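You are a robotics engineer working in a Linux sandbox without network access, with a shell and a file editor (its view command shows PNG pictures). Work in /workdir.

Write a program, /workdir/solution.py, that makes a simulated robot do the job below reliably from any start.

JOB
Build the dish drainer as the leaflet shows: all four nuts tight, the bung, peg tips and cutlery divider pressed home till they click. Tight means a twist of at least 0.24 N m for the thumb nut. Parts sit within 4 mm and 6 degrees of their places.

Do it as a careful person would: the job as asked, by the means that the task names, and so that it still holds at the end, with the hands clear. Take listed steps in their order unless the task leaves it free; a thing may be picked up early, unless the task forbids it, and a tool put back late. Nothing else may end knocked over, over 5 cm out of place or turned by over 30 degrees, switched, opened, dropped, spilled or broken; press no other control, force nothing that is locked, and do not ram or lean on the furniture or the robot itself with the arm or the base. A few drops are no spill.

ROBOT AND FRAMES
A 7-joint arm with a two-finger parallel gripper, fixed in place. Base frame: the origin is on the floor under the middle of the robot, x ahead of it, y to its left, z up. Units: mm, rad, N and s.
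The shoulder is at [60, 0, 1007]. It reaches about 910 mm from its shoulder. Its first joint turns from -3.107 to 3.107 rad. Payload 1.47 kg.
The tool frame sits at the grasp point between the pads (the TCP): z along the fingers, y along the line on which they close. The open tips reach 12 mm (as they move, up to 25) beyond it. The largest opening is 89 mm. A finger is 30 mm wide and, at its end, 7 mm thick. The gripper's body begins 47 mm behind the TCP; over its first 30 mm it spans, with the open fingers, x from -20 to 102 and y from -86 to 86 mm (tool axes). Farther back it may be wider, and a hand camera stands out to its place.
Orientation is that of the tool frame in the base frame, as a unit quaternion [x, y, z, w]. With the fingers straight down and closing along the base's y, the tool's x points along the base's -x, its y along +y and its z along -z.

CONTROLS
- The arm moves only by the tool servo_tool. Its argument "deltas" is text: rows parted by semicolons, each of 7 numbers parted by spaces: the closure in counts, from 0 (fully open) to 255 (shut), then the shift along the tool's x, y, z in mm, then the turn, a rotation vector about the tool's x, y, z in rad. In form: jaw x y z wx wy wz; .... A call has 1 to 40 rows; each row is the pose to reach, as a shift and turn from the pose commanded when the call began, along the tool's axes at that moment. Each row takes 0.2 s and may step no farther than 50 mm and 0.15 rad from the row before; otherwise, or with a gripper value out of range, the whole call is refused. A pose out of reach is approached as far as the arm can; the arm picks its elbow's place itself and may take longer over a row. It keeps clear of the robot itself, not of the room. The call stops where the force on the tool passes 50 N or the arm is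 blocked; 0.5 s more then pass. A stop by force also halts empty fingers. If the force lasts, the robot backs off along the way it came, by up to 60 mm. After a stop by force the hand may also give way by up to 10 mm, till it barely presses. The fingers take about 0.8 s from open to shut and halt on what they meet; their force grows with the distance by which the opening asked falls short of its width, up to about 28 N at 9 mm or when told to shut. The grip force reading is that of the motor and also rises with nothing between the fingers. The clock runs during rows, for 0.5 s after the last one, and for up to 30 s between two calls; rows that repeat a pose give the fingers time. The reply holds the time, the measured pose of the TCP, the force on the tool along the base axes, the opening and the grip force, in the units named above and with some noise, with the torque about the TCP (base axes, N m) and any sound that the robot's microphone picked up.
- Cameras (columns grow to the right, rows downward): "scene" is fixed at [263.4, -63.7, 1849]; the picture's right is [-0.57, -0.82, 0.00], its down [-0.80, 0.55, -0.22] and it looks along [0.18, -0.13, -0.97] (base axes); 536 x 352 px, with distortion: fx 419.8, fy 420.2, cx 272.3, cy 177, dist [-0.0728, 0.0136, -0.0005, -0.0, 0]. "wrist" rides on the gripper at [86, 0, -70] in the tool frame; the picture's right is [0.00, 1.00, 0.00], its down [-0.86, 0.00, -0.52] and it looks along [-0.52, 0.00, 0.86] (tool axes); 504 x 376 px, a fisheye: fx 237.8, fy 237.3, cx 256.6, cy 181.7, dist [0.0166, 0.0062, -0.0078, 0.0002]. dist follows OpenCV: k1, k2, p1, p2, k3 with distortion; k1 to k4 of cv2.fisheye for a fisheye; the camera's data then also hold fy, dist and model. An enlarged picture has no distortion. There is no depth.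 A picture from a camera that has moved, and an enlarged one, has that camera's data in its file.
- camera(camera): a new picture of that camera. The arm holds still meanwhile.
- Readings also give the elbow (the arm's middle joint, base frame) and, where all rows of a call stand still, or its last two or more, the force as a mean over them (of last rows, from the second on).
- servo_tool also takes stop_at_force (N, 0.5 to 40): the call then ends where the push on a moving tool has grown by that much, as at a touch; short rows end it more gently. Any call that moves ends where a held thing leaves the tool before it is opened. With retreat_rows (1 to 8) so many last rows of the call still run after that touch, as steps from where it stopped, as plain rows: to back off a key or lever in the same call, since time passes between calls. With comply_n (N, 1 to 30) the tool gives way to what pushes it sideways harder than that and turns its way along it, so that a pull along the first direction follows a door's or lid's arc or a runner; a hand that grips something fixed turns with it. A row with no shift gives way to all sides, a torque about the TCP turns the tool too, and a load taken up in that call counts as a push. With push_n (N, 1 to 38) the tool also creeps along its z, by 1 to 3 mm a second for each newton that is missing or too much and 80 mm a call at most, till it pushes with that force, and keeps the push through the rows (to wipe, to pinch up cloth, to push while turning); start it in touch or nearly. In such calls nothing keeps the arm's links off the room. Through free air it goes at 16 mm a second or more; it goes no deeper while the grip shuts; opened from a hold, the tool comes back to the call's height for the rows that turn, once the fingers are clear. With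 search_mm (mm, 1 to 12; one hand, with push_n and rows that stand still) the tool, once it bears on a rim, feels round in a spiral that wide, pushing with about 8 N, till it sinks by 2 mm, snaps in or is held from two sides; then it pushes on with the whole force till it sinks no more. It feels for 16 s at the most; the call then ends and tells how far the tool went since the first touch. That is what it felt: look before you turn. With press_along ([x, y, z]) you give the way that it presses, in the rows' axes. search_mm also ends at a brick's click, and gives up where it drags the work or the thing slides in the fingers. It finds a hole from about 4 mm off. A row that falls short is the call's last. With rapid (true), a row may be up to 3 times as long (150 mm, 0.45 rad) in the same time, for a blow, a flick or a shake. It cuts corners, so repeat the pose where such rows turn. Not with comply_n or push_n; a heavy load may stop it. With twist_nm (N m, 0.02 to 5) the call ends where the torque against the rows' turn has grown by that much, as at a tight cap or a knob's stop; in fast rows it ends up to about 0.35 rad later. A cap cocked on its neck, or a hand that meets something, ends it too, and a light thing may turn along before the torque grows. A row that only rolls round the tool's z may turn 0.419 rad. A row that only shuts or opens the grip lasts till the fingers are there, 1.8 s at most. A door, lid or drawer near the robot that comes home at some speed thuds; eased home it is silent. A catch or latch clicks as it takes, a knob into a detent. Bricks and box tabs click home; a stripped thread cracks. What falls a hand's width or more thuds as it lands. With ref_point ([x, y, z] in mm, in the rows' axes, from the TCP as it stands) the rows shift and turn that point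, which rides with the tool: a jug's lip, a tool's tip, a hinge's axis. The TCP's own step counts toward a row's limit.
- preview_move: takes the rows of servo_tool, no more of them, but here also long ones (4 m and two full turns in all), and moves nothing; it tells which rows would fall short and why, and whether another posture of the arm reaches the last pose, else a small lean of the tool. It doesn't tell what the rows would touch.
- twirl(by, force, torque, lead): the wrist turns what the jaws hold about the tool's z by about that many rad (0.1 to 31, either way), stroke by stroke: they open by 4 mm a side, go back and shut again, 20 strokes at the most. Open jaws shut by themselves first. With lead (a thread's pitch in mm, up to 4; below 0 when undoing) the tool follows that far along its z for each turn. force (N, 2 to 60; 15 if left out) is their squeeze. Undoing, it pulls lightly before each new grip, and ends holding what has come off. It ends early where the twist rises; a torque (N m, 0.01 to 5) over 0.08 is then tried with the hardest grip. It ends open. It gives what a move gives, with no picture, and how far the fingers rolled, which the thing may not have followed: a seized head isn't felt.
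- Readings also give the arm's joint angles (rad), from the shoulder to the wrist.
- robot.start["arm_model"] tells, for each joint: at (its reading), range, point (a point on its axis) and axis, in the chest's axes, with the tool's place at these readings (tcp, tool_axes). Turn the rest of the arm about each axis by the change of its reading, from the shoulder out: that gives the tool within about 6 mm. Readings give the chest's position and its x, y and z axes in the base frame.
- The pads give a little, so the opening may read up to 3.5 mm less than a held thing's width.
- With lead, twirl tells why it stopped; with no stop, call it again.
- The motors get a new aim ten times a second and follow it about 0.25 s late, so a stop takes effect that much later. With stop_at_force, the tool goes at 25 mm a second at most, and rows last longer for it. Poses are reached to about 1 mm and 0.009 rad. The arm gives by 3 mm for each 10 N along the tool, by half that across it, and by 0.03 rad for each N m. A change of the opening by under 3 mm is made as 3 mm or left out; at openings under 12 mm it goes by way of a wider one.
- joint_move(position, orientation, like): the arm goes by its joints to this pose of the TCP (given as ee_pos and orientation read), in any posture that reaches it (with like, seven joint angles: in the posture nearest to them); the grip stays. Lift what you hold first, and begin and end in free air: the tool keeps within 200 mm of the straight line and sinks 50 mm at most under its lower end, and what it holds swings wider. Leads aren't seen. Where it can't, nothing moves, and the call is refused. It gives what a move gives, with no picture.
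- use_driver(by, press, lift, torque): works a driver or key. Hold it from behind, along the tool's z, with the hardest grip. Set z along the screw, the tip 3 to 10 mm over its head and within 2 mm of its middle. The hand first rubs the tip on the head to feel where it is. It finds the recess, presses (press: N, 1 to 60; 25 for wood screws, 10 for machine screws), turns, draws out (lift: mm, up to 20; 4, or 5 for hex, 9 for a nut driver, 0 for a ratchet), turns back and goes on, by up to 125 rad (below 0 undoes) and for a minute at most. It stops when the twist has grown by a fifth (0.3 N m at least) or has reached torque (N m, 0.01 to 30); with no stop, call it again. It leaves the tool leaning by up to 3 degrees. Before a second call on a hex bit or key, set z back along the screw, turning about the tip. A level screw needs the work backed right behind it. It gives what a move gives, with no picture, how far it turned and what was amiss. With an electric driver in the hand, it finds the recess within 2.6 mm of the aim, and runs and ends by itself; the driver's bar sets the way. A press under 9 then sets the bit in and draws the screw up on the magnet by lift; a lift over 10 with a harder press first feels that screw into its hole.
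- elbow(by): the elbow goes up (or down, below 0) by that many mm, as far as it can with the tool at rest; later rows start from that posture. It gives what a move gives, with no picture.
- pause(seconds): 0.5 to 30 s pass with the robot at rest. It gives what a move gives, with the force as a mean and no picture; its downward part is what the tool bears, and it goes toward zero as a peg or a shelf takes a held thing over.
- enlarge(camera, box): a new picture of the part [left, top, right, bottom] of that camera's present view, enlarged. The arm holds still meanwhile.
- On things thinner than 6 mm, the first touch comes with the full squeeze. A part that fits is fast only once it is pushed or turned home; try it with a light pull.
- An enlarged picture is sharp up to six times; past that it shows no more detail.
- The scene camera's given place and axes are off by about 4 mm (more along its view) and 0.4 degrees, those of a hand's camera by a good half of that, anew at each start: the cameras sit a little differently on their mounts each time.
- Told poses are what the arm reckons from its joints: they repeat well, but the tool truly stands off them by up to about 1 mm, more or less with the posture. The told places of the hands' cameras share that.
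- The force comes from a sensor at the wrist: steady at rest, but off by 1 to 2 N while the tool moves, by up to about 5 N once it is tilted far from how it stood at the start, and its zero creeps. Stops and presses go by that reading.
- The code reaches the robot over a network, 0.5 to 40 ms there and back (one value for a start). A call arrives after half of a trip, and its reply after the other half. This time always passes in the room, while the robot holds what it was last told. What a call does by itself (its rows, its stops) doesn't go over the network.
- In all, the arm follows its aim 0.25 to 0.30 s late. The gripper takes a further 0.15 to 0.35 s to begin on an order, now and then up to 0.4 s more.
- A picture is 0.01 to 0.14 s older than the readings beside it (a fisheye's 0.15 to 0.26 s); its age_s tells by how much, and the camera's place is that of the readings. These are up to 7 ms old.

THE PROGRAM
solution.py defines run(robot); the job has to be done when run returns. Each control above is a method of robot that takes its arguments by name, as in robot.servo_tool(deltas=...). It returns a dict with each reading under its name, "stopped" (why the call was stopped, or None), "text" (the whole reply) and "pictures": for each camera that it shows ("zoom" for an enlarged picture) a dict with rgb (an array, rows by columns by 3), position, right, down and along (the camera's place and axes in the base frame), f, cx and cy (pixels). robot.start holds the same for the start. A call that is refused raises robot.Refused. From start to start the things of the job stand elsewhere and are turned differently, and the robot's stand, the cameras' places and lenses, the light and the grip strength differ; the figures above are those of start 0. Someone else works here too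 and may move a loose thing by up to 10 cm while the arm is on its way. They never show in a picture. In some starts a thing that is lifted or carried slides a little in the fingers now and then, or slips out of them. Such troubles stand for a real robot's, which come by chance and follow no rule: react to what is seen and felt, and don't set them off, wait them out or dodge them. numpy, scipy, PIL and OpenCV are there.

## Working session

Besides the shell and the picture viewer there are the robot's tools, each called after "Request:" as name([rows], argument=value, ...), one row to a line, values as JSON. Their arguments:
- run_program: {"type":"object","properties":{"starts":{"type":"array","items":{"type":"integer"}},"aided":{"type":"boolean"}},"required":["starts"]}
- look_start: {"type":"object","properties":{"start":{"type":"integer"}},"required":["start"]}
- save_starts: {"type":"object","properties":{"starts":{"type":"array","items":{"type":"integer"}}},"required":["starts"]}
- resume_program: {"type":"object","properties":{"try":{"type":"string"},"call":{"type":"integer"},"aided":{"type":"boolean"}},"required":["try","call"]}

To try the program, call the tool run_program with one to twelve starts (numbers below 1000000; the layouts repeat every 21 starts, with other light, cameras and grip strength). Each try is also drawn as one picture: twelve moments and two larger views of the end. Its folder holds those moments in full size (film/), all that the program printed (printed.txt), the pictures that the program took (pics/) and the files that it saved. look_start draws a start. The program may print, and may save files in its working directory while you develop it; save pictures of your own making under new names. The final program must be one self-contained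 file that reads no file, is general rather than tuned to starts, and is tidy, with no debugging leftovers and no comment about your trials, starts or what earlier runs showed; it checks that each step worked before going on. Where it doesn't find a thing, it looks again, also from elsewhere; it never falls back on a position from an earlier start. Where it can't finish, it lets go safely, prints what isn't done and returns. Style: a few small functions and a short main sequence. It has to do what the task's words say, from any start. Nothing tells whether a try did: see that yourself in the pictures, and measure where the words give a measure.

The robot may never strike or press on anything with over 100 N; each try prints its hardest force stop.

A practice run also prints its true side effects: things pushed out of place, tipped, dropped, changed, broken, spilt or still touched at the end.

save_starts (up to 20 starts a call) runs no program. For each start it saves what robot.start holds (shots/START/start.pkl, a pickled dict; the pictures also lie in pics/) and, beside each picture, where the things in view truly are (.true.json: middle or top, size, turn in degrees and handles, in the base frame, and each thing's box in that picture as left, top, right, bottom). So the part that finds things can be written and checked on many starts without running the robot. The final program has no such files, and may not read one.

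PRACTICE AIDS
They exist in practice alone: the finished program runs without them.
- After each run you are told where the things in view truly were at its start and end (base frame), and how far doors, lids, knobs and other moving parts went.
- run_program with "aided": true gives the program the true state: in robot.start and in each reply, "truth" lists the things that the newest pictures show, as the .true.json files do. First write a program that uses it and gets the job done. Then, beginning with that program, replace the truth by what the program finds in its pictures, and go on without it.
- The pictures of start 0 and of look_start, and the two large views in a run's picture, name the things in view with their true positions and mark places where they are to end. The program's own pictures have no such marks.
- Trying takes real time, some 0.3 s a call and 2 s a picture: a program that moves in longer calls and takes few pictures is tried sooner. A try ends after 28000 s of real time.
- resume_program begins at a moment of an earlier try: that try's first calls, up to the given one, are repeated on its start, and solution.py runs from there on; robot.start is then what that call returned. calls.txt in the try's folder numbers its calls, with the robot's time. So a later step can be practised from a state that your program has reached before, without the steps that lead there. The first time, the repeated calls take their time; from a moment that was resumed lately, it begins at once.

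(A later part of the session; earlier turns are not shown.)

```bash
cd /workdir && cat src/b_view.py src/c_kit.py
```

```text
# ---------------------------------------------------------------- pictures and fitting

TONES = np.float32([[1 / 3, 1 / 3, 1 / 3], [0.8, 0, -0.8], [-0.6, 1.2, -0.6]])  # brightness and two hues


class View:
    """A picture with its camera's pose, and the placed solids that block its sight."""

    def __init__(self, picture, pose, covers=()):
        self.rgb, self.pose, self.eye, self.covers = picture["rgb"], pose, pose[:3, 3], list(covers)
        self.focal = np.array([picture["f"], picture.get("fy", picture["f"])])
        self.lens = np.r_[picture["dist"][::-1], 1] if picture.get("model") == "fisheye" else None
        self.centre = np.array([picture["cx"], picture["cy"]]) - (0 if self.lens is None else 0.5)
        self.size = np.array(self.rgb.shape[1::-1])
        self.cache = {}

    def behind(self, covers):
        view = copy.copy(self)
        view.covers = self.covers + list(covers)
        return view

    def project(self, points):
        p = apply(inv(self.pose), points)
        out = np.hypot(p[..., :1], p[..., 1:2]) + 1e-9
        if self.lens is None:
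            r = np.minimum(out / np.maximum(p[..., 2:], 1e-3), 50)
        else:
            angle = np.arctan2(out, p[..., 2:])
            r = angle * np.polyval(self.lens, np.minimum(angle, 1.3) ** 2)
        return p[..., :2] / out * r * self.focal + self.centre

    def shows(self, points, margin=3):
        """Which points lie in the picture and are not covered."""
        points = np.atleast_2d(points)
        pixels = self.project(points)
        seen = ((pixels >= margin) & (pixels < self.size - 1 - margin)).all(1)
        if self.lens is not None:
            seen &= np.linalg.norm(pixels - self.centre, axis=1) < self.size[0] / 2 - 6
        for solid, at in self.covers:
            seen[seen] = ~solid.hides(apply(inv(at), self.eye), apply(inv(at), points[seen]))
        return seen

    def scale(self, point):
        """Pixels per mm at a point."""
        across = unit(np.cross(point - self.eye, self.pose[:3, 1]))
        return float(np.linalg.norm(self.project(point + across) - self.project(point)))

    def smooth(self, blur):
        if blur not in self.cache:
            self.cache[blur] = cv2.GaussianBlur(self.rgb.astype(np.float32), (0, 0), blur) + 12
        return self.cache[blur]

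    def edges(self, blur):
        """Edge directions as doubled angles; length 1 at a clear edge, 0 where there is none."""
        if ("edges", blur) not in self.cache:
            dy, dx = np.gradient(np.log(self.smooth(blur)) @ TONES.T * blur, axis=(0, 1))
            power = (dx * dx + dy * dy).sum(2)
            floor = 0.012 ** 2 + 2 * np.median(power)
            self.cache["edges", blur] = ((dx + 1j * dy) ** 2).sum(2) / (power + floor)
        return self.cache["edges", blur]


def told_pose(picture):
    axes = np.array([picture["right"], picture["down"], picture["along"]]).T
    return frame(Rotation.from_matrix(axes).as_matrix(), picture["position"])


def sample(image, pixels):
    pixels = pixels.astype(np.float32)
    return cv2.remap(image, pixels[..., 0], pixels[..., 1], cv2.INTER_LINEAR, borderMode=cv2.BORDER_REPLICATE)


def seen_outline(view, shape, pose):
    outline = shape.outline(apply(inv(pose), view.eye))
    seen = view.behind(shape.placed(pose)).shows(apply(pose, outline[0]))
    return [column[seen] for column in outline]


def drawn(view, pose, points, ways):
    """Where outline points fall in a picture, and the outline's normals there."""
    pixels = view.project(apply(pose, points))
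    way = unit(view.project(apply(pose, points + 0.1 * ways)) - pixels)
    return pixels, np.c_[way[:, 1], -way[:, 0]]


def agreement(view, pixels, normals, blur):
    """How well an outline lies on the picture's edges: 1 at best."""
    at = np.round(pixels).astype(int)
    inside = ((at >= 0) & (at < view.size)).all(-1)
    at = np.clip(at, 0, view.size - 1)
    doubled = (normals[:, 0] - 1j * normals[:, 1]) ** 2
    return ((view.edges(blur)[at[..., 1], at[..., 0]] * doubled).real * inside).mean(-1)


def match(views, shape, pose):
    """How well the shape at this pose agrees with the pictures: about 0.7 if it is there, 0 if not."""
    total, count = 0.0, 0
    for view in views:
        points, ways, _ = seen_outline(view, shape, pose)
        if len(points):
            total += len(points) * agreement(view, *drawn(view, pose, points, ways), 1.4)
            count += len(points)
    return total / max(count, 30)


def slide(view, shape, pose, reach, plane):
    """The best score and pose within reach (mm) of a pose, moving along the two rows of plane."""
    points, ways, _ = seen_outline(view, shape, pose)
    if len(points) < 12:
        return -1.0, pose
    thin = slice(None, None, 1 + len(points) // 400)
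    pixels, normals = drawn(view, pose, points[thin], ways[thin])
    gain = np.array([view.project(apply(pose, points[thin]) + axis) - pixels for axis in plane])
    scale = np.median(np.linalg.norm(gain, axis=2).max(0))
    pace = float(np.clip(np.round(reach * scale / 20), 1, 4))
    count = np.ceil(reach * scale / pace)
    line = np.arange(-count, count + 1) * pace / scale
    moves = np.stack(np.meshgrid(line, line), -1).reshape(-1, 2)
    moves = moves[np.linalg.norm(moves, axis=1) <= reach]
    scores = agreement(view, pixels + np.tensordot(moves, gain, 1), normals, 1.0 + 0.5 * pace)
    return scores.max(), shift(*(moves[scores.argmax()] @ plane)) @ pose


def nearest_edges(view, pixels, normals, rim, span):
    """For each outline pixel: how far along its normal an edge lies, and how clear it is (0 to 1)."""
    line = np.arange(-span - 1, span + 1.01, 0.5)
    colours = sample(view.smooth(1.0), pixels[:, None] + normals[:, None] * line[:, None])
    tones = colours / colours.mean(1, keepdims=True) @ TONES.T
    change = tones[:, 2:] - tones[:, :-2]
    reddening = colours[:, 2:] - colours[:, :-2]
    reddening = (reddening[..., 0] - 0.75 * reddening[..., 2]) / colours.mean((1, 2))[:, None]
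    slope = np.where(rim[:, None], np.maximum(reddening - 0.03, 0), np.linalg.norm(change, axis=2))
    left, mid, right = slope[:, :-2], slope[:, 1:-1], slope[:, 2:]
    clear = mid ** 2 / (mid ** 2 + 0.025 ** 2) * ((mid >= left) & (mid > right))
    best = np.arange(len(mid)), (clear * np.exp(-(line[2:-2] / span) ** 2)).argmax(1)
    bend = np.minimum((left - 2 * mid + right)[best], -1e-6)
    return line[2:-2][best[1]] + np.clip(0.25 * (left - right)[best] / bend, -0.25, 0.25), clear[best]


def refine(views, shape, pose, expected, spread, about, spans=(8, 6, 5, 4, 3, 2.5, 2, 2)):
    """Pulls a pose onto the pictures' edges. It may differ from `expected` by about `spread`
    (three shifts and three turns, in the frame `about`)."""
    spread = np.maximum(spread, 1e-5)
    twist = to_twist(inv(about) @ pose @ inv(expected) @ about)
    for k, span in enumerate(spans):
        if k % 3 == 0:
            outlines = [[view] + seen_outline(view, shape, pose) for view in views]
        rows, gaps, weights = [], [], []
        for view, points, ways, rim in outlines:
            if len(points) < 6:
                continue
            pixels, normals = drawn(view, pose, points, ways)
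            gap, clear = nearest_edges(view, pixels, normals, rim, span)
            places = apply(pose, points)
            gain = np.stack([((view.project(places + 0.1 * axis) - pixels) * normals).sum(1) * 10
                             for axis in about[:3, :3].T], 1)
            rows.append(np.c_[gain, np.cross(apply(inv(about), places) - twist[:3], gain)])
            gaps.append(gap)
            weights.append(clear * np.where(rim, 3, 1))
        if not rows:
            break
        rows, gaps, weights = np.vstack(rows), np.concatenate(gaps), np.concatenate(weights)
        weights *= 60 / max(len(gaps), 60)
        step = np.zeros(6)
        for _ in range(4):
            weight = weights / (1 + ((gaps - rows @ step) / (0.35 * span)) ** 2)
            step = np.linalg.solve(rows.T @ (rows * weight[:, None]) + np.diag(spread ** -2.0),
                                   rows.T @ (gaps * weight) - twist / spread ** 2)
        twist = twist + step
        pose = about @ from_twist(twist) @ inv(about) @ expected
    return pose


def fit(views, shape, expected, spread, reach, about=None, guesses=None, plane=np.eye(3)[:2]):
    """The score and pose of a shape near where it is expected: each guess is slid over the first
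    picture, and the best are refined on all."""
    about = expected if about is None else about
    slid = [slide(views[0], shape, guess, reach, plane) for guess in guesses or [expected]]
    slid.sort(key=first, reverse=True)
    poses = [refine(views, shape, pose, expected, spread, about) for _, pose in slid[:2]]
    return max(((match(views, shape, pose), pose) for pose in poses), key=first)


# ---------------------------------------------------------------- the kit (z from each thing's underside)

@dataclass(eq=False)
class Kind:
    name: str
    shape: Shape
    marks: list  # (tone, points, weight): where its colour is to be seen, and where not
    period: float = 0.0  # the turn after which it looks the same; 0 if it is round
    width: float = 0.0  # where it is gripped
    tips: float = 0.0  # the height of the fingertips on it


def rounded(x, y, radius, z):
    """A rectangle with round corners, from its half sides."""
    angle = (np.linspace(0, 1, 7) + np.arange(4)[:, None]).ravel() * np.pi / 2
    corner = np.repeat([(1, 1), (-1, 1), (-1, -1), (1, -1)], 7, axis=0) * (x - radius, y - radius)
    path = np.c_[corner + radius * np.c_[np.cos(angle), np.sin(angle)], 0 * angle + z]
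    return np.r_[path, path[:1]]


def patch(tone, z, inner, outer):
    """Marks for a colour that is seen on one loop (half sides and corner radius) and not on a wider one."""
    return [(tone, along(rounded(*loop, z), 4)[0], weight) for loop, weight in ((inner, 1.0), (outer, -1.0))]


def strip(tone, left, right, y, z, weight):
    return tone, along([(left, y, z), (right, y, z)], 4)[0], weight


def tube(bore, mouth, outer, top):
    return Turned((bore, FLOOR), (outer, FLOOR), (outer, top), (mouth, top), (bore, top - mouth + bore))


def hoop_shape():
    bend = np.linspace(0, np.pi / 2, 8)
    wire = Wire(np.r_[[(45, 0, 14)], np.c_[23 + 22 * np.cos(bend), 0 * bend, 73 + 22 * np.sin(bend)], [(19, 0, 95)]], 2.9)
    foot = Turned((0, 0), (2.5, 0), (3.5, 1), (3.5, 14), (0, 14))
    sleeve = Turned((0, -19), (4.6, -19), (6.1, -17), (6.1, 17), (4.6, 19), (0, 19))
    return Shape([wire, (wire, turn(z=np.pi)), (foot, shift(45)), (foot, shift(-45)),
                  (sleeve, shift(z=95) @ turn(y=np.pi / 2))], 1.5)


FLOOR = 13.0
STUDS = [(x, y) for y in (12, -78) for x in (-120, 120)]
SOCKETS = [(x, 75) for x in (-118, -46, 26)]
RING, DRAIN = (106, 75), (18, -33)
HOLES = (-72, -36, 0, 36, 72)
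STUD = Turned((0, FLOOR), (4, FLOOR), (4, 39.5), (3, 42), (0, 42))
BAR = Block((-21.4, -1.5, 2), (21.4, 1.5, 16))

BASE = Kind("base", Shape([Rim(rounded(153.2, 113.2, 14.7, 18.2), 1.8), (tube(29.3, 31.4, 33.5, 22), shift(*RING)),
                           (tube(8.7, 10.3, 15, 20), shift(*DRAIN))] + [(STUD, shift(*at)) for at in STUDS]
                          + [(tube(7.3, 8.9, 13, 35), shift(*at)) for at in SOCKETS], 1.5),
            patch("white", 18, (145, 105, 10), (165, 125, 20)), np.pi)
LEAFLET = Kind("leaflet", Shape([(Block((-210, 0, -1), (210, 300, 1)), turn(x=np.pi / 3))], 6),
               [strip("white", -200, 200, 0.58 * z, z, 0.3) for z in (12, 80, 150)]
               + [strip("table", -200, 200, -10, 0, 0.5), strip("table", -200, 200, 46, 80, -0.5)]
               + [strip("white", x, x + 20, 0.58 * z, z, -0.15) for x in (-240, 220) for z in (12, 80)], 2 * np.pi)
HOLDER = Kind("holder", Shape([Block((-95, -95, 0), (95, 95, 20))], 3),
              patch("brown", 20, (87, 87, 4), (106, 106, 4)), np.pi / 2)
BUNG = Kind("bung", Shape([Turned((0, 0), (7.25, 0), (8.5, 1.5), (8.5, 6), (13, 6), (13, 9), (6, 9), (7.5, 24), (6, 26),
                                  (0, 26))], 0.8),
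            patch("black", 12, (7, 7, 7), (23, 23, 23)), width=15, tips=10)
RAIL = Kind("rail", Shape([Block((-135, -12, 0), (135, 12, 18), [(x, 4) for x in HOLES + (-120, 120)])], 3),
            patch("bamboo", 16, (128, 7, 2), (146, 22, 2)), np.pi, width=24, tips=3.5)
NUT = Kind("nut", Shape([Turned((4.2, 0), (8.8, 0), (8.8, 4.2), (12.85, 4.2), (12.85, 16.1), (4.2, 16.1))], 0.8),
           patch("amber", 14, (8.5, 8.5, 8.5), (22, 22, 22)), width=25.7, tips=6)
HOOP = Kind("hoop", hoop_shape(), [], np.pi, width=12.2, tips=86)
PEG = Kind("peg", Shape([Turned((0, 0), (6, 0), (7, 1), (7, 105), (5, 105), (5, 113.5), (3.7, 115), (0, 115))], 1),
           [], width=14, tips=78)
TIP = Kind("tip", Shape([Turned((0, 0), (10.5, 0), (10.5, 10.7), (9.5, 17), (5.5, 21), (0, 21))], 0.8),
           patch("teal", 12, (6, 6, 6), (21, 21, 21)), width=21, tips=2.5)
CUP = Kind("cup", Shape([Turned((0, 0), (28.3, 0), (28.3, 100), (25.7, 100), (25.7, 3), (0, 3))], 2),
           patch("teal", 98, (25, 25, 25), (38, 38, 38)) + [("teal", circle(22, 4, 4)[0], 0.3)], width=56.6, tips=68)
DIVIDER = Kind("divider", Shape([Turned((21.4, 0), (24.5, 0), (24.5, 6.7), (29, 6.7), (29, 16.8), (21.4, 16.8)),
                                 BAR, (BAR, turn(z=np.pi / 2))], 1.5),
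               patch("white", 15, (25, 25, 25), (39, 39, 39)), np.pi / 2, width=58, tips=7)

LOOSE = {BUNG: 1, RAIL: 2, NUT: 4, TIP: 3, CUP: 1, DIVIDER: 1}
SLOTS = [(HOOP, shift(x, -25, 4) @ turn(z=np.pi / 2)) for x in HOLES] + [(PEG, shift(x, 75, 4)) for x in (-60, 0, 60)]
```

```bash
cd /workdir && cat src/d_spot.py src/e_arm.py
```

```text
# ---------------------------------------------------------------- spotting things by their colours

# Log brightness, redness and greenness against the table's own.
PALETTE = {"table": (-0.1, 0.05, 0), "black": (-1.0, 0.5, 0), "amber": (-0.35, 1.75, 0.36), "white": (0.5, 0.58, 0.02),
           "bamboo": (0.14, 1.1, 0.09), "brown": (-0.46, 1.23, 0.05), "teal": (-0.45, -0.4, 0.42)}
CELL = 4.0


def tones_of(view):
    """For each pixel, the number of its colour in the palette; -1 where the view is covered."""
    logs = np.log(cv2.GaussianBlur(view.rgb.astype(np.float32), (0, 0), 0.8) + 4)
    blue = np.where(logs.mean(2) > 3, logs[..., 2] - logs[..., 0], -1)
    relative = logs - np.median(logs[blue > np.percentile(blue, 92)], axis=0)
    colours = relative @ np.array([(1 / 3, 1 / 3, 1 / 3), (1, 0, -1), (-0.5, 1, -0.5)]).T
    tones = np.argmin([np.linalg.norm((colours - tone) * (0.6, 1, 2), axis=2) for tone in PALETTE.values()], axis=0)
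    tones = tones.astype(np.int16)
    light = (40 * logs.mean(2)).astype(np.uint8)
    shaded = (tones == list(PALETTE).index("black")) & (light > cv2.medianBlur(light, 51) - 16.0)
    tones[shaded] = list(PALETTE).index("table")
    for solid, at in view.covers:
        cv2.fillConvexPoly(tones, cv2.convexHull(view.project(apply(at, solid.cloud())).astype(np.int32)), -1)
    rows, cols = np.indices(tones.shape)
    tones[np.hypot(cols - view.centre[0], rows - view.centre[1]) > view.size[0] / 2 - 6] = -1
    return tones


class Survey:
    """The colours that some views show over a square of the table, height by height."""

    def __init__(self, views, middle, radius):
        self.views, self.tones, self.layers = views, [tones_of(view) for view in views], {}
        line = np.arange(-radius, radius + 1, CELL)
        self.cells = np.stack(np.broadcast_arrays(line[None], line[:, None], 0.0), -1) + middle

    def layer(self, tone, z):
        """The share of the views that show this colour at this height; steep views count most."""
        if (tone, z) not in self.layers:
            points = self.cells + z * UP
            seen = np.array([cv2.remap(tones, view.project(points).astype(np.float32), None, cv2.INTER_NEAREST,
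                                       borderValue=-1) for view, tones in zip(self.views, self.tones)])
            weights = np.array([unit(view.eye - points)[..., 2] ** 6 for view in self.views]) * (seen >= 0)
            share = (weights * (seen == list(PALETTE).index(tone))).sum(0) / (weights.sum(0) + 1e-3)
            self.layers[tone, z] = share.astype(np.float32)
        return self.layers[tone, z]

    def scores(self, marks, yaw):
        total = 0
        for tone, points, weight in marks:
            cells = np.round(apply(turn(z=yaw), points)[:, 1::-1] / CELL).astype(int)
            half = np.abs(cells).max()
            kernel = np.zeros((2 * half + 1, 2 * half + 1), np.float32)
            np.add.at(kernel, tuple((cells + half).T), weight / len(cells))
            total += cv2.filter2D(self.layer(tone, points[0, 2]), -1, kernel, borderType=cv2.BORDER_CONSTANT)
        return total

    def peaks(self, kind, count, yaws):
        """The poses that suit a kind's marks best, with their scores."""
        maps = np.array([cv2.GaussianBlur(self.scores(kind.marks, yaw), (0, 0), 0.7) for yaw in yaws])
        best, found = maps.max(0), []
        while len(found) < count and best.max() > 0.3:
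            row, col = np.unravel_index(best.argmax(), best.shape)
            pose = shift(*self.cells[row, col]) @ turn(z=yaws[maps[:, row, col].argmax()])
            found.append((best[row, col], pose))
            extent = np.abs(kind.shape.cloud[:, :2]).max(0)
            best[(np.abs(apply(inv(pose), self.cells)[..., :2]) < extent * 1.5).all(-1)] = 0
        return found

    def find(self, kind, count=1, yaws=None):
        """Poses at which both the colours and the edges suit a kind, the best first."""
        if yaws is None:
            yaws = np.arange(0, kind.period, 0.075) if kind.shape.cloud[:, 0].max() > 50 else [0.0]
        found = []
        for colour, pose in self.peaks(kind, count + 2, yaws):
            views = sorted(self.views, key=lambda view: -view.shows(apply(pose, kind.shape.cloud[::5])).mean()
                           * view.scale(pose[:3, 3]))[:2]
            turns = {BASE: (0, np.pi), DIVIDER: np.arange(0, np.pi / 2, 0.2)}.get(kind, (0,))
            spread = (10, 10, 0, 0, 0, 0.1 * bool(kind.period))
            score, pose = max((fit(views, kind.shape, pose @ turn(z=yaw), spread, 10) for yaw in turns), key=first)
            if score > 0.25 and score + colour > 0.85:
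                found.append((score + colour, pose))
        return [pose for _, pose in sorted(found, key=first, reverse=True)[:count]]


# ---------------------------------------------------------------- the arm

SHOULDER = np.array([60.0, 0.0, 1007.0])
WIDEST = 88.8


def tips_beyond(width):
    """How far the fingertips lie beyond the TCP at an opening."""
    return np.interp(width, [0, 14, 26, 61, 89], [24.5, 25, 25, 21, 12])


def hand_blocks(width):
    """The fingers, knuckles and palm in the tool frame."""
    tip, inner = tips_beyond(width), width / 2
    parts = [(15, 7, tip - 20, tip), (15, 15, tip - 60, tip - 20), (20, 42, -85, tip - 48)]
    return [Block((-x, side * inner, low), (x, side * (inner + thick), high))
            for side in (1, -1) for x, thick, low, high in parts] + [Block((-38, -65, -130), (38, 65, -62))]


CAMERA = Block((20, -18, -250), (108, 18, -60))


def downward(yaw, pitch=0.0, roll=0.0):
    """Fingers down, the camera's side toward yaw; a pitch leans the fingers toward that side."""
    return turn(z=yaw) @ turn(x=np.pi) @ turn(y=pitch) @ turn(x=roll)


def bearing(point):
    return np.arctan2(point[1] - SHOULDER[1], point[0] - SHOULDER[0])


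def to_polar(tool):
    """A tool pose as bearing, radius, height, the wrist's turn, and its lean."""
    azimuth, yaw = bearing(tool[:3, 3]), heading(tool)
    return np.r_[azimuth, apart(tool, shift(*SHOULDER)), tool[2, 3], wrap(azimuth - yaw),
                 to_twist(inv(downward(yaw)) @ tool)[3:]]


def from_polar(polar):
    azimuth, radius, z, wrist = polar[:4]
    place = shift(SHOULDER[0] + radius * np.cos(azimuth), SHOULDER[1] + radius * np.sin(azimuth), z)
    return place @ downward(azimuth - wrist) @ turn(*polar[4:])


def stretch(tool):
    """The distance from shoulder to wrist that a pose needs; the arm has 649 mm."""
    flange = apply(inv(tool), SHOULDER) + (0, 0, 247)
    return np.hypot(flange[2], np.hypot(flange[0], flange[1]) - 76)


def within_reach(tool, limit=625):
    """The pose, drawn toward the robot as far as it takes to be reached."""
    polar = to_polar(tool)
    while stretch(from_polar(polar)) > limit and polar[1] > 300:
        polar[1] -= 5
    return from_polar(polar)


def arc(start, goal, pace=45.0):
    """Poses from start to goal that swing round the robot and keep the wrist off its stop."""
    a, b = to_polar(start), to_polar(goal)
    change = b - a
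    length = np.linalg.norm([change[0] * max(a[1], b[1]), change[1], change[2]])
    angle = np.linalg.norm(np.r_[change[0] - change[3], change[4:]])
    count = int(np.ceil(max(length / pace, angle / 0.125, 0.01)))
    return [from_polar(a + change * share) for share in np.arange(1, count + 1) / count]


class Arm:
    """The robot, with its latest readings and the place of its hand camera."""

    def __init__(self, robot):
        self.robot, self.now, self.jaw, self.still = robot, robot.start, 0, True
        self.lens = robot.start["pictures"]["wrist"]
        self.told_mount = self.mount = inv(self.tool) @ told_pose(self.lens)
        self.aim = self.tool  # the pose last commanded, which the tool only reaches to about 1 mm

    @property
    def tool(self):
        return frame(Rotation.from_quat(self.now["orientation"]).as_matrix(), self.now["ee_pos"])

    @property
    def width(self):
        return self.now["grip_width"]

    def call(self, name, **arguments):
        self.now = getattr(self.robot, name)(**arguments)
        self.still = name == "pause"
        off = to_twist(inv(self.aim) @ self.tool)
        if np.abs(off[:3]).max() > 2 or np.abs(off[3:]).max() > 0.015:
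            self.aim = self.tool
        elif self.still:
            self.aim = self.aim @ from_twist(0.3 * off)
        return self.now

    def rest(self):
        if not self.still:
            self.call("pause", seconds=0.5)

    def aim_jaw(self, width):
        self.jaw = int(np.clip(round((WIDEST - width) / 0.349), 0, 255))

    def rows(self, twists, **options):
        deltas = ";".join(f"{self.jaw} " + " ".join(f"{value:.4f}" for value in twist) for twist in twists)
        self.aim = self.aim @ from_twist(twists[-1])
        if self.call("servo_tool", deltas=deltas, **options)["stopped"]:
            self.aim = self.tool
        return self.now

    def follow(self, poses, **options):
        """Goes through the poses; False if it was stopped on the way."""
        for i in range(0, len(poses), 40):
            if self.rows([to_twist(inv(self.aim) @ pose) for pose in poses[i:i + 40]], **options)["stopped"]:
                return False
        return True

    def move(self, goal, pace=40.0, **options):
        """Goes straight to a pose, by pace mm a row."""
        start = self.aim
        twist = to_twist(inv(start) @ goal)
        count = int(np.ceil(max(np.linalg.norm(twist[:3]) / pace, np.linalg.norm(twist[3:]) / 0.12, 0.01)))
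        return self.follow([start @ from_twist(twist * (i + 1) / count) for i in range(count)], **options)

    def lift(self, height, pace=40.0, **options):
        return self.move(shift(z=height) @ self.aim, pace, **options)

    def grip(self, width):
        self.aim_jaw(width)
        self.rows([np.zeros(6)])

    def view(self, picture):
        tool = self.tool
        error = tool @ self.mount @ inv(tool @ self.told_mount)
        pose = frame(error[:3, :3] @ told_pose(picture)[:3, :3], (tool @ self.mount)[:3, 3])
        return View(picture, pose, [(block, tool) for block in hand_blocks(self.width)])

    def look(self):
        self.rest()
        return self.view(self.robot.camera(camera="wrist")["pictures"]["wrist"])

    def zoom(self, points, margin=8.0):
        """An enlarged picture of some points and of margin mm round them."""
        self.rest()
        whole = View(self.lens, self.tool @ self.mount)
        pixels = np.clip(whole.project(points), 0, whole.size)
        low, high = pixels.min(0), pixels.max(0)
        side = int(np.clip((high - low).max() + 2 * margin * whole.scale(points.mean(0)), 84, 300))
        corner = np.clip((low + high - side) / 2, 0, whole.size - side).astype(int)
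        box = [int(value) for value in np.r_[corner, corner + side]]
        return self.view(self.robot.enlarge(camera="wrist", box=box)["pictures"]["zoom"])
```

```bash
cd /workdir && cat src/f_bench.py src/g_pick.py; cat dev/mk.sh dev/hooks.py dev/x_common.py dev/e6.py
```

```text
# ---------------------------------------------------------------- what stands on the table

class Trouble(Exception):
    """A step did not work."""


@dataclass(eq=False)
class Thing:
    kind: Kind
    pose: np.ndarray

    @property
    def cloud(self):
        return apply(self.pose, self.kind.shape.cloud)

    @property
    def solids(self):
        return self.kind.shape.placed(self.pose)


class Bench:
    """The arm, and all that it knows to be on the table."""

    def __init__(self, robot):
        self.arm = Arm(robot)
        self.level = SHOULDER[2] - 270
        self.base = self.holder = self.leaflet = None
        self.loose, self.built = [], []  # built things have their poses in the base's frame
        self.held = None  # with its pose in the tool's frame

    def fitted(self):
        return [Thing(part.kind, self.base.pose @ part.pose) for part in self.built]

    def things(self, but=None):
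        fixed = [self.base, self.holder, self.leaflet]
        return [thing for thing in fixed + self.loose + self.fitted() if thing not in (None, but)]

    def obstacles(self, but=None):
        return np.vstack([thing.cloud for thing in self.things(but)] + [np.zeros((0, 3))])

    def covers(self, but=None):
        """The solids that can stand between the camera and a thing."""
        held = [Thing(self.held.kind, self.arm.tool @ self.held.pose)] if self.held not in (None, but) else []
        return [solid for thing in self.things(but) + held for solid in thing.solids]

    def travel(self, goal, width=None):
        """Takes the hand to a pose, as high as it must go to clear what is in its way."""
        arm, points = self.arm, self.obstacles()
        blocks = hand_blocks(arm.width if width is None else max(width, arm.width)) + [CAMERA]
        if self.held:
            blocks.append(Block(self.held.cloud.min(0), self.held.cloud.max(0)))
        start = arm.aim
        for height in np.arange(self.level + 70, self.level + 460, 30):
            a, b = (within_reach(shift(z=max(height - pose[2, 3], 0)) @ pose, 635) for pose in (start, goal))
            across = arc(a, b)
            if all(clearance(pose, blocks, points, self.level) > 25 for pose in [a] + across):
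                break
        done = arm.move(a) if a[2, 3] > start[2, 3] + 1 else True
        if width is not None:
            arm.aim_jaw(width)
        if not (done and arm.follow(across + arc(b, goal, 30))):
            raise Trouble(f"the arm was stopped on its way: {arm.now['stopped']}")


def clearance(tool, blocks, points, level=-np.inf):
    """The least distance (up to 40 mm) from blocks in the tool's frame to some points and to the table."""
    near = apply(inv(tool), points[np.linalg.norm(points[:, :2] - tool[:2, 3], axis=1) < 230])
    lowest = min(tool[2, 3] + np.minimum(block.low * tool[2, :3], block.high * tool[2, :3]).sum() for block in blocks)
    return min([lowest - level] + [block.distance(near).min(initial=40) for block in blocks])


def overhead(bench, azimuth, radius, height):
    """A picture straight down on the table, with the TCP this high over it."""
    bench.travel(within_reach(from_polar([azimuth, radius, bench.level + height, 0, 0, 0.5, 0])), WIDEST)
    return bench.arm.look()


def survey(bench):
    """Finds the base, the leaflet, the holder and the loose parts."""
    views = [overhead(bench, azimuth, 480, 380) for azimuth in (-0.9, -0.2, 0.5, 1.2)]
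    middle = np.r_[SHOULDER[:2] + (350, 0), bench.level]
    whole = Survey(views, middle, 800)
    bases, holders = whole.find(BASE), whole.find(HOLDER)
    if not (bases and holders):
        raise Trouble("the base or the holder is not to be seen")
    bench.base = Thing(BASE, bases[0])
    facing = bearing(bases[0][:3, 3]) - np.pi / 2 + np.arange(-1, 1, 0.05)
    leaflets = Survey(views, bases[0][:3, 3], 480).find(LEAFLET, yaws=facing)
    bench.leaflet = Thing(LEAFLET, leaflets[0]) if leaflets else None
    turned = [holders[0] @ turn(z=k * np.pi / 2) for k in range(4)]
    bench.holder = Thing(HOLDER, max(turned, key=lambda pose: sum(
        match(views, kind.shape, pose @ slot) for kind, slot in SLOTS)))
    bench.loose = [Thing(kind, bench.holder.pose @ slot) for kind, slot in SLOTS]
    rest = Survey([view.behind(bench.covers()) for view in views], middle, 800)
    bench.loose += [Thing(kind, pose) for kind, count in LOOSE.items() for pose in rest.find(kind, count)]


def calibrate(bench):
    """Finds how the camera sits on the hand, from views of the base on all sides and a touch on its floor."""
    arm, base = bench.arm, bench.base
    marks = BASE.shape.cloud[::25]
    sights = []
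    for wrist in (-2.4, -0.8, 0.8, 2.4):
        polar = to_polar(base.pose @ shift(z=125) @ downward(0))
        bench.travel(from_polar(np.r_[polar[:3], wrist, 0, 0, 0]) @ shift(-35), 0)
        view = arm.look()
        score, pose = fit([view], BASE.shape, base.pose, (20, 20, 10, 0.02, 0.02, 0.1), 12)
        if score < 0.3:
            raise Trouble("the base is not where it was seen")
        seen = marks[view.shows(apply(pose, marks))]
        sights.append((view, seen, view.project(apply(pose, seen))))

    def misfit(x):
        pose = shift(*x[:3]) @ base.pose @ turn(z=x[3])
        gaps = [view.project(apply(view.pose @ inv(from_twist(x[4:])) @ inv(view.pose) @ pose, seen)) - pixels
                for view, seen, pixels in sights]
        return np.r_[np.concatenate(gaps).ravel(), x[4:] / (3, 3, 3, 0.005, 0.005, 0.005)]

    x = least_squares(misfit, np.zeros(10)).x
    arm.mount = arm.mount @ from_twist(x[4:])
    base.pose = shift(*x[:3]) @ base.pose @ turn(z=x[3])
    spot = frame(arm.tool[:3, :3], apply(base.pose, (-50, -10, FLOOR + tips_beyond(0))))
    arm.move(shift(z=12) @ spot)
    if arm.move(shift(z=-12) @ spot, 1.5, stop_at_force=4):
        raise Trouble("the fingers did not meet the floor of the base")
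    arm.rest()
    error = arm.tool[2, 3] - spot[2, 3]
    arm.mount = shift(z=-error) @ arm.mount
    bench.level = base.pose[2, 3] + error
    rise = shift(z=bench.level - bench.holder.pose[2, 3])
    for thing in bench.things(base):
        thing.pose = rise @ thing.pose
    base.pose[2, 3] = bench.level
    arm.lift(60)


# ---------------------------------------------------------------- picking

COLUMN = np.vstack([circle(100, SHOULDER[2] + z, 15, SHOULDER[:2])[0] for z in range(-260, 100, 20)])


def opening(kind):
    return min(kind.width + {HOOP: 7, RAIL: 14}.get(kind, 16), WIDEST)


def grasps(kind):
    """The tool poses, in a part's frame, at which it can be gripped."""
    long = kind.period == np.pi
    yaws = (0, np.pi) if long else np.arange(24) * np.pi / 12
    pitches = (0,) if kind is NUT else (0, 0.15, 0.3, 0.45, 0.6, -0.15, -0.3, -0.45)
    for yaw, pitch, roll in itertools.product(yaws, pitches, (0, -0.12, 0.12, -0.24, 0.24) if long else (0,)):
        aside = 0 if long else np.clip(25 * pitch, -8, 8)
        height = kind.tips + (15 - abs(aside)) * abs(np.sin(pitch)) + kind.width / 2 * abs(roll)
        yield shift(z=height) @ downward(yaw, pitch, roll) @ shift(aside, 0, -tips_beyond(kind.width))


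def turns(kind):
    """The turns about its upright that leave a part as it was."""
    return [turn(z=angle) for angle in np.arange(0, 2 * np.pi - 0.01, kind.period or np.pi / 12)]


def effort(tool, width, points):
    """How awkward a pose of the hand is; infinite if it cannot be taken."""
    polar = to_polar(tool)
    if stretch(tool) > 635 or abs(polar[3]) > 2.8:
        return np.inf
    near = apply(inv(tool), points[np.linalg.norm(points[:, :2] - tool[:2, 3], axis=1) < 180])
    room = np.array([block.distance(near).min(initial=30) for block in hand_blocks(width) + [CAMERA]])
    if room.min() < 0.5:
        return np.inf
    crowding = (np.r_[1, 2, 6, 1, 2, 6, 10, 10] / (room + 1)).sum()
    return crowding + 4 * np.linalg.norm(polar[4:]) + 0.15 * abs(polar[3]) + max(stretch(tool) - 605, 0) / 20


def best_seat(kind, seat, grasp, points):
    """The least effort with which a part can be set in a seat, and the seat turned to suit."""
    return min(((effort(seat @ spin @ grasp, kind.width + 6, points), seat @ spin) for spin in turns(kind)), key=first)


def best_grasp(bench, part, seat):
    points = np.r_[bench.obstacles(part), COLUMN]
    options = sorted(((effort(part.pose @ grasp, opening(part.kind), points), grasp)
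                      for grasp in grasps(part.kind)), key=first)
    best = np.inf, None
    for cost, grasp in options[:40]:
        if cost < best[0]:
            best = min(best, (cost + best_seat(part.kind, seat, grasp, points)[0], grasp), key=first)
    if best[1] is None:
        raise Trouble(f"the {part.kind.name} is out of reach or hemmed in")
    return best[1]


def sight(bench, part, reach):
    """Looks closely at a loose part and corrects its pose; False if it is not there."""
    kind, arm = part.kind, bench.arm
    if kind is RAIL:
        view = arm.look()
    else:
        view = arm.zoom(part.cloud[part.cloud[:, 2] > part.cloud[:, 2].max() - 45], reach + 4)
    sway = {HOOP: (0.08, 0.005), PEG: (0.02, 0.02)}.get(kind, (0, 0))
    spread = (*[1.5 if kind in (HOOP, PEG) else reach] * 2, 0, *sway, 0.05 * bool(kind.period))
    score, pose = fit([view.behind(bench.covers(part))], kind.shape, part.pose, spread, reach)
    if score > 0.4:
        part.pose = pose
    return score > 0.4


def upright(pose, height):
    """The pose stood up straight about its point at this height."""
    return shift(*apply(pose, (0, 0, height))) @ turn(z=heading(pose)) @ shift(z=-height)


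def pick(bench, part, seat):
    """Takes a loose part, in a grasp that also suits its seat."""
    kind, arm = part.kind, bench.arm
    grasp = best_grasp(bench, part, seat)
    over = shift(z=kind.shape.cloud[:, 2].max() - kind.tips + 10)
    bench.travel(over @ upright(part.pose, kind.tips) @ grasp, opening(kind))
    if not sight(bench, part, 12):
        raise Trouble(f"the {kind.name} is not where it was")
    goal = upright(part.pose, kind.tips) @ grasp
    arm.move(shift(z=-5) @ over @ goal)
    if not arm.move(goal, 5, stop_at_force=8):
        raise Trouble(f"the fingers met something on their way to the {kind.name}")
    sight(bench, part, 3)
    arm.grip(0)
    if not kind.width - 5 < arm.width < kind.width + 2:
        raise Trouble(f"the fingers missed the {kind.name}")
    bench.loose.remove(part)
    bench.held = Thing(kind, inv(arm.tool) @ part.pose)
    middle = apply(bench.held.pose, (0, 0, kind.tips + 5))
    bench.held.pose = shift(y=-middle[1]) @ bench.held.pose
    arm.lift(30, 10)


def sight_held(bench):
    """Looks at the part in the fingers and corrects its pose; False if it is not there."""
    held, arm = bench.held, bench.arm
    arm.rest()
    expected = arm.tool @ held.pose
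    view = arm.look() if held.kind is RAIL else arm.zoom(apply(expected, held.kind.shape.cloud), 5)
    about = arm.tool @ shift(z=tips_beyond(arm.width) - 8)
    spread = (2, 0.5, 2, 0.03, 0.05, 0.02 * bool(held.kind.period))
    score, pose = fit([view], held.kind.shape, expected, spread, 4, about, plane=arm.tool[:3, :2].T)
    if score > 0.35:
        held.pose = inv(arm.tool) @ pose
    return score > 0.35


def sight_base(bench, seat):
    """Corrects the base's pose from where the hand is now; False if it is not there."""
    arm, base = bench.arm, bench.base
    views = [arm.look(), arm.zoom(apply(seat, [(0, 0, 10)]), 35)]
    views = [view.behind(bench.covers(base)) for view in views]
    score, pose = fit(views, BASE.shape, base.pose, (3, 3, 0.2, 0, 0, 0.01), 6)
    if score > 0.35:
        base.pose = pose
    return score > 0.35


#!/bin/bash
# usage: mk.sh [experiment file]  (dev build with hooks)
cd /workdir; cat src/*.py $1 dev/hooks.py > solution.py; python3 -m py_compile solution.py && rm -rf __pycache__

# ======== dev hooks
import pickle, time, os, sys, traceback
np.set_printoptions(precision=2,suppress=True,linewidth=170)
_out=open('out.txt','w'); _n=[0]; _log=[]; _t=[0.]; _calls=[0]
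os.makedirs('fits',exist_ok=True)
def P(*x): print('[%d %.0f]'%(_calls[0],_t[0]),*x,file=_out,flush=True)
def _overlay(view,items,text=''):
    im=(255*(view.rgb[:,:,::-1]/255.)**0.7).astype(np.uint8).copy()
    for k,(sh,po) in enumerate(items):
        p,w,_=seen_outline(view,sh,po)
        for u in view.project(apply(po,p)):
            cv2.circle(im,(int(u[0]*16),int(u[1]*16)),8,[(0,0,255),(0,255,255),(255,0,255),(0,255,0)][k%4],-1,cv2.LINE_AA,4)
    cv2.putText(im,text,(3,14),0,0.45,(0,255,255),1)
    return im
def SNAP(view,items=(),text=''):
    _n[0]+=1; cv2.imwrite('fits/%03d.jpg'%_n[0],_overlay(view,items,'%d %s'%(_n[0],text))); return _n[0]
def _name(shape): return next((k for k,v in globals().items() if isinstance(v,Kind) and v.shape is shape),'?')
_fit=fit
def fit(views,shape,expected,spread,reach,*a,**k):
    t=time.process_time(); score,pose=_fit(views,shape,expected,spread,reach,*a,**k); t=time.process_time()-t
    who=sys._getframe(1).f_code.co_name
    if who not in('<genexpr>','find'):
        ids=[SNAP(v,[(shape,pose)],'%s %s %.2f'%(who,_name(shape),score)) for v in views]
        P('   fit',who,_name(shape),ids,'%.2f'%score,'at',pose[:3,3],'d',pose[:3,3]-expected[:3,3],np.degrees(to_twist(inv(expected)@pose)[3:]),'%.1fs'%t)
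        if DUMP: pickle.dump(([(dict(rgb=v.rgb,focal=v.focal,centre=v.centre,lens=v.lens,pose=v.pose)) for v in views],_name(shape),expected,pose,_last[0]),open('fits/%03d.pkl'%ids[0],'wb'))
    return score,pose
DUMP=True; _last=[None]
class Rec:
    def __init__(s,r): s._r=r; s.start=r.start; s.Refused=r.Refused
    def __getattr__(s,name):
        def f(**k):
            _calls[0]+=1; r=getattr(s._r,name)(**k)
            if 'ee_pos' in r:
                _t[0]=r['t']; _last[0]={a:r[a] for a in('ee_pos','orientation','grip_width')}
                o={a:b for a,b in k.items() if a!='deltas'}
                extra=[l for l in r['text'].split('\n') if l.split(':')[0] not in('t','ee_pos','orientation','force','torque','grip_width','grasp_force','joint angles','elbow','chest position','chest axes',"joints allow a turn about the tool's z of",'mean force','')]
                d=k.get('deltas','').split(';')
                P('  ',name[:5],*([len(d),' '.join('%.3g'%float(v) for v in d[-1].split())] if d[0] else []),o or '','>',*r['ee_pos'],'F',*r['force'],'w',r['grip_width'],'j3/7',r['joint angles'][2],r['joint angles'][6],*extra)
            return r
        return f
def SCENE(robot,point,w=60,text=''):
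    p=robot.start['pictures']['scene']; v=View(dict(p,model=None),told_pose(p)); u=v.project(np.array(point,float)); h=w*2/3
    u=np.clip(u,(w/2,h/2),v.size-(w/2,h/2)); z=robot.enlarge(camera='scene',box=[int(a) for a in(u[0]-w/2,u[1]-h/2,u[0]+w/2,u[1]+h/2)])['pictures']['zoom']
    return SNAP(View(z,told_pose(z)),[],text)
_run=run
def run(robot):
    try: _run(Rec(robot))
    except BaseException:
        P(traceback.format_exc()); raise
    finally: P('end')
_KINDS={v.name:v for v in list(globals().values()) if isinstance(v,Kind)}
def SAVE(b,tag):
    T=lambda t:t and (t.kind.name,t.pose)
    pickle.dump(dict(mount=b.arm.mount,told=b.arm.told_mount,lens=b.arm.lens,jaw=b.arm.jaw,aim=b.arm.aim,level=b.level,base=T(b.base),holder=T(b.holder),leaflet=T(b.leaflet),held=T(b.held),
        loose=[T(t) for t in b.loose],built=[T(t) for t in b.built],call=_calls[0],scene=_scene[0]),open('state_%d.pkl'%_calls[0],'wb')); P('STATE',tag)
_scene=[None]
def LOAD(robot,path):
    d=pickle.load(open(path,'rb')); robot.start=dict(robot.start,pictures=dict(wrist=d['lens'],scene=d['scene'])); b=Bench(robot); a=b.arm; _scene[0]=d['scene']
    T=lambda t:t and Thing(_KINDS[t[0]],t[1])
    a.mount,a.told_mount,a.jaw,a.aim,a.still=d['mount'],d['told'],d['jaw'],d['aim'],False; b.level=d['level']; _calls[0]=d['call']
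    b.base,b.holder,b.leaflet,b.held=T(d['base']),T(d['holder']),T(d['leaflet']),T(d['held']); b.loose=[T(t) for t in d['loose']]; b.built=[T(t) for t in d['built']]
    return b
_run2=run
def run(robot):
    _scene[0]=robot.start.get('pictures',{}).get('scene'); _run2(robot)
def TRUTH(b,name):
    P('truth',[(t['centre'],t['yaw'],t['tilt']) for t in b.arm.now.get('truth',[]) if name in t['name']])
def hover(b,seat,gap):
    arm,kind=b.arm,b.held.kind
    pts=np.r_[b.obstacles(),COLUMN]
    local=inv(b.base.pose)@best_seat(kind,b.base.pose@seat,inv(b.held.pose),pts)[1]
    goal=lambda z:shift(z=z)@b.base.pose@local@inv(b.held.pose)
    b.travel(goal(gap+10)); sight_held(b); sight_base(b,b.base.pose@local); arm.move(goal(gap))
    return local,goal
def state(b,local,tag):
    e=to_twist(inv(b.base.pose@local)@b.arm.tool@b.held.pose); P(tag,'part in seat frame',e[:3],np.degrees(e[3:]))
def drop(b,local):
    arm=b.arm; k=b.held.kind; arm.grip(k.width+8); arm.lift(45,15); b.built.append(Thing(k,local)); b.held=None
    p=b.fitted()[-1]; v=arm.look() if k is RAIL else arm.zoom(p.cloud); SNAP(v)
    fit([v],k.shape,p.pose,(.3,.3,5,.03,.03,.02),3)
def nearest(b,kind): return min((t for t in b.loose if t.kind is kind),key=lambda t:apart(t.pose,b.base.pose))
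def run(robot):
    b=Bench(robot); arm=b.arm
    survey(b); calibrate(b); SAVE(b,'calibrated')
    seat=shift(*DRAIN,14); pick(b,nearest(b,BUNG),b.base.pose@seat); sight_held(b)
    local,goal=hover(b,seat,9); state(b,local,'hover'); SAVE(b,'bung hover')
    arm.move(goal(-3),1.5,stop_at_force=4); state(b,local,'touch')
    arm.move(goal(-15),1.5,stop_at_force=39); state(b,local,'pressed'); sight_held(b); state(b,local,'pressed')
    drop(b,local); SAVE(b,'bung done')
    for y in (12,-78):
        seat=shift(0,y,FLOOR); pick(b,nearest(b,RAIL),b.base.pose@seat); sight_held(b)
        local,goal=hover(b,seat,33); state(b,local,'hover'); SAVE(b,'rail hover')
        SCENE(robot,apply(b.base.pose,(120,y,42)),50)
        arm.move(goal(-3),1.5,stop_at_force=8); state(b,local,'touch'); sight_held(b); state(b,local,'touch')
        SCENE(robot,apply(b.base.pose,(120,y,42)),50)
        drop(b,local); SAVE(b,'rail done')
```

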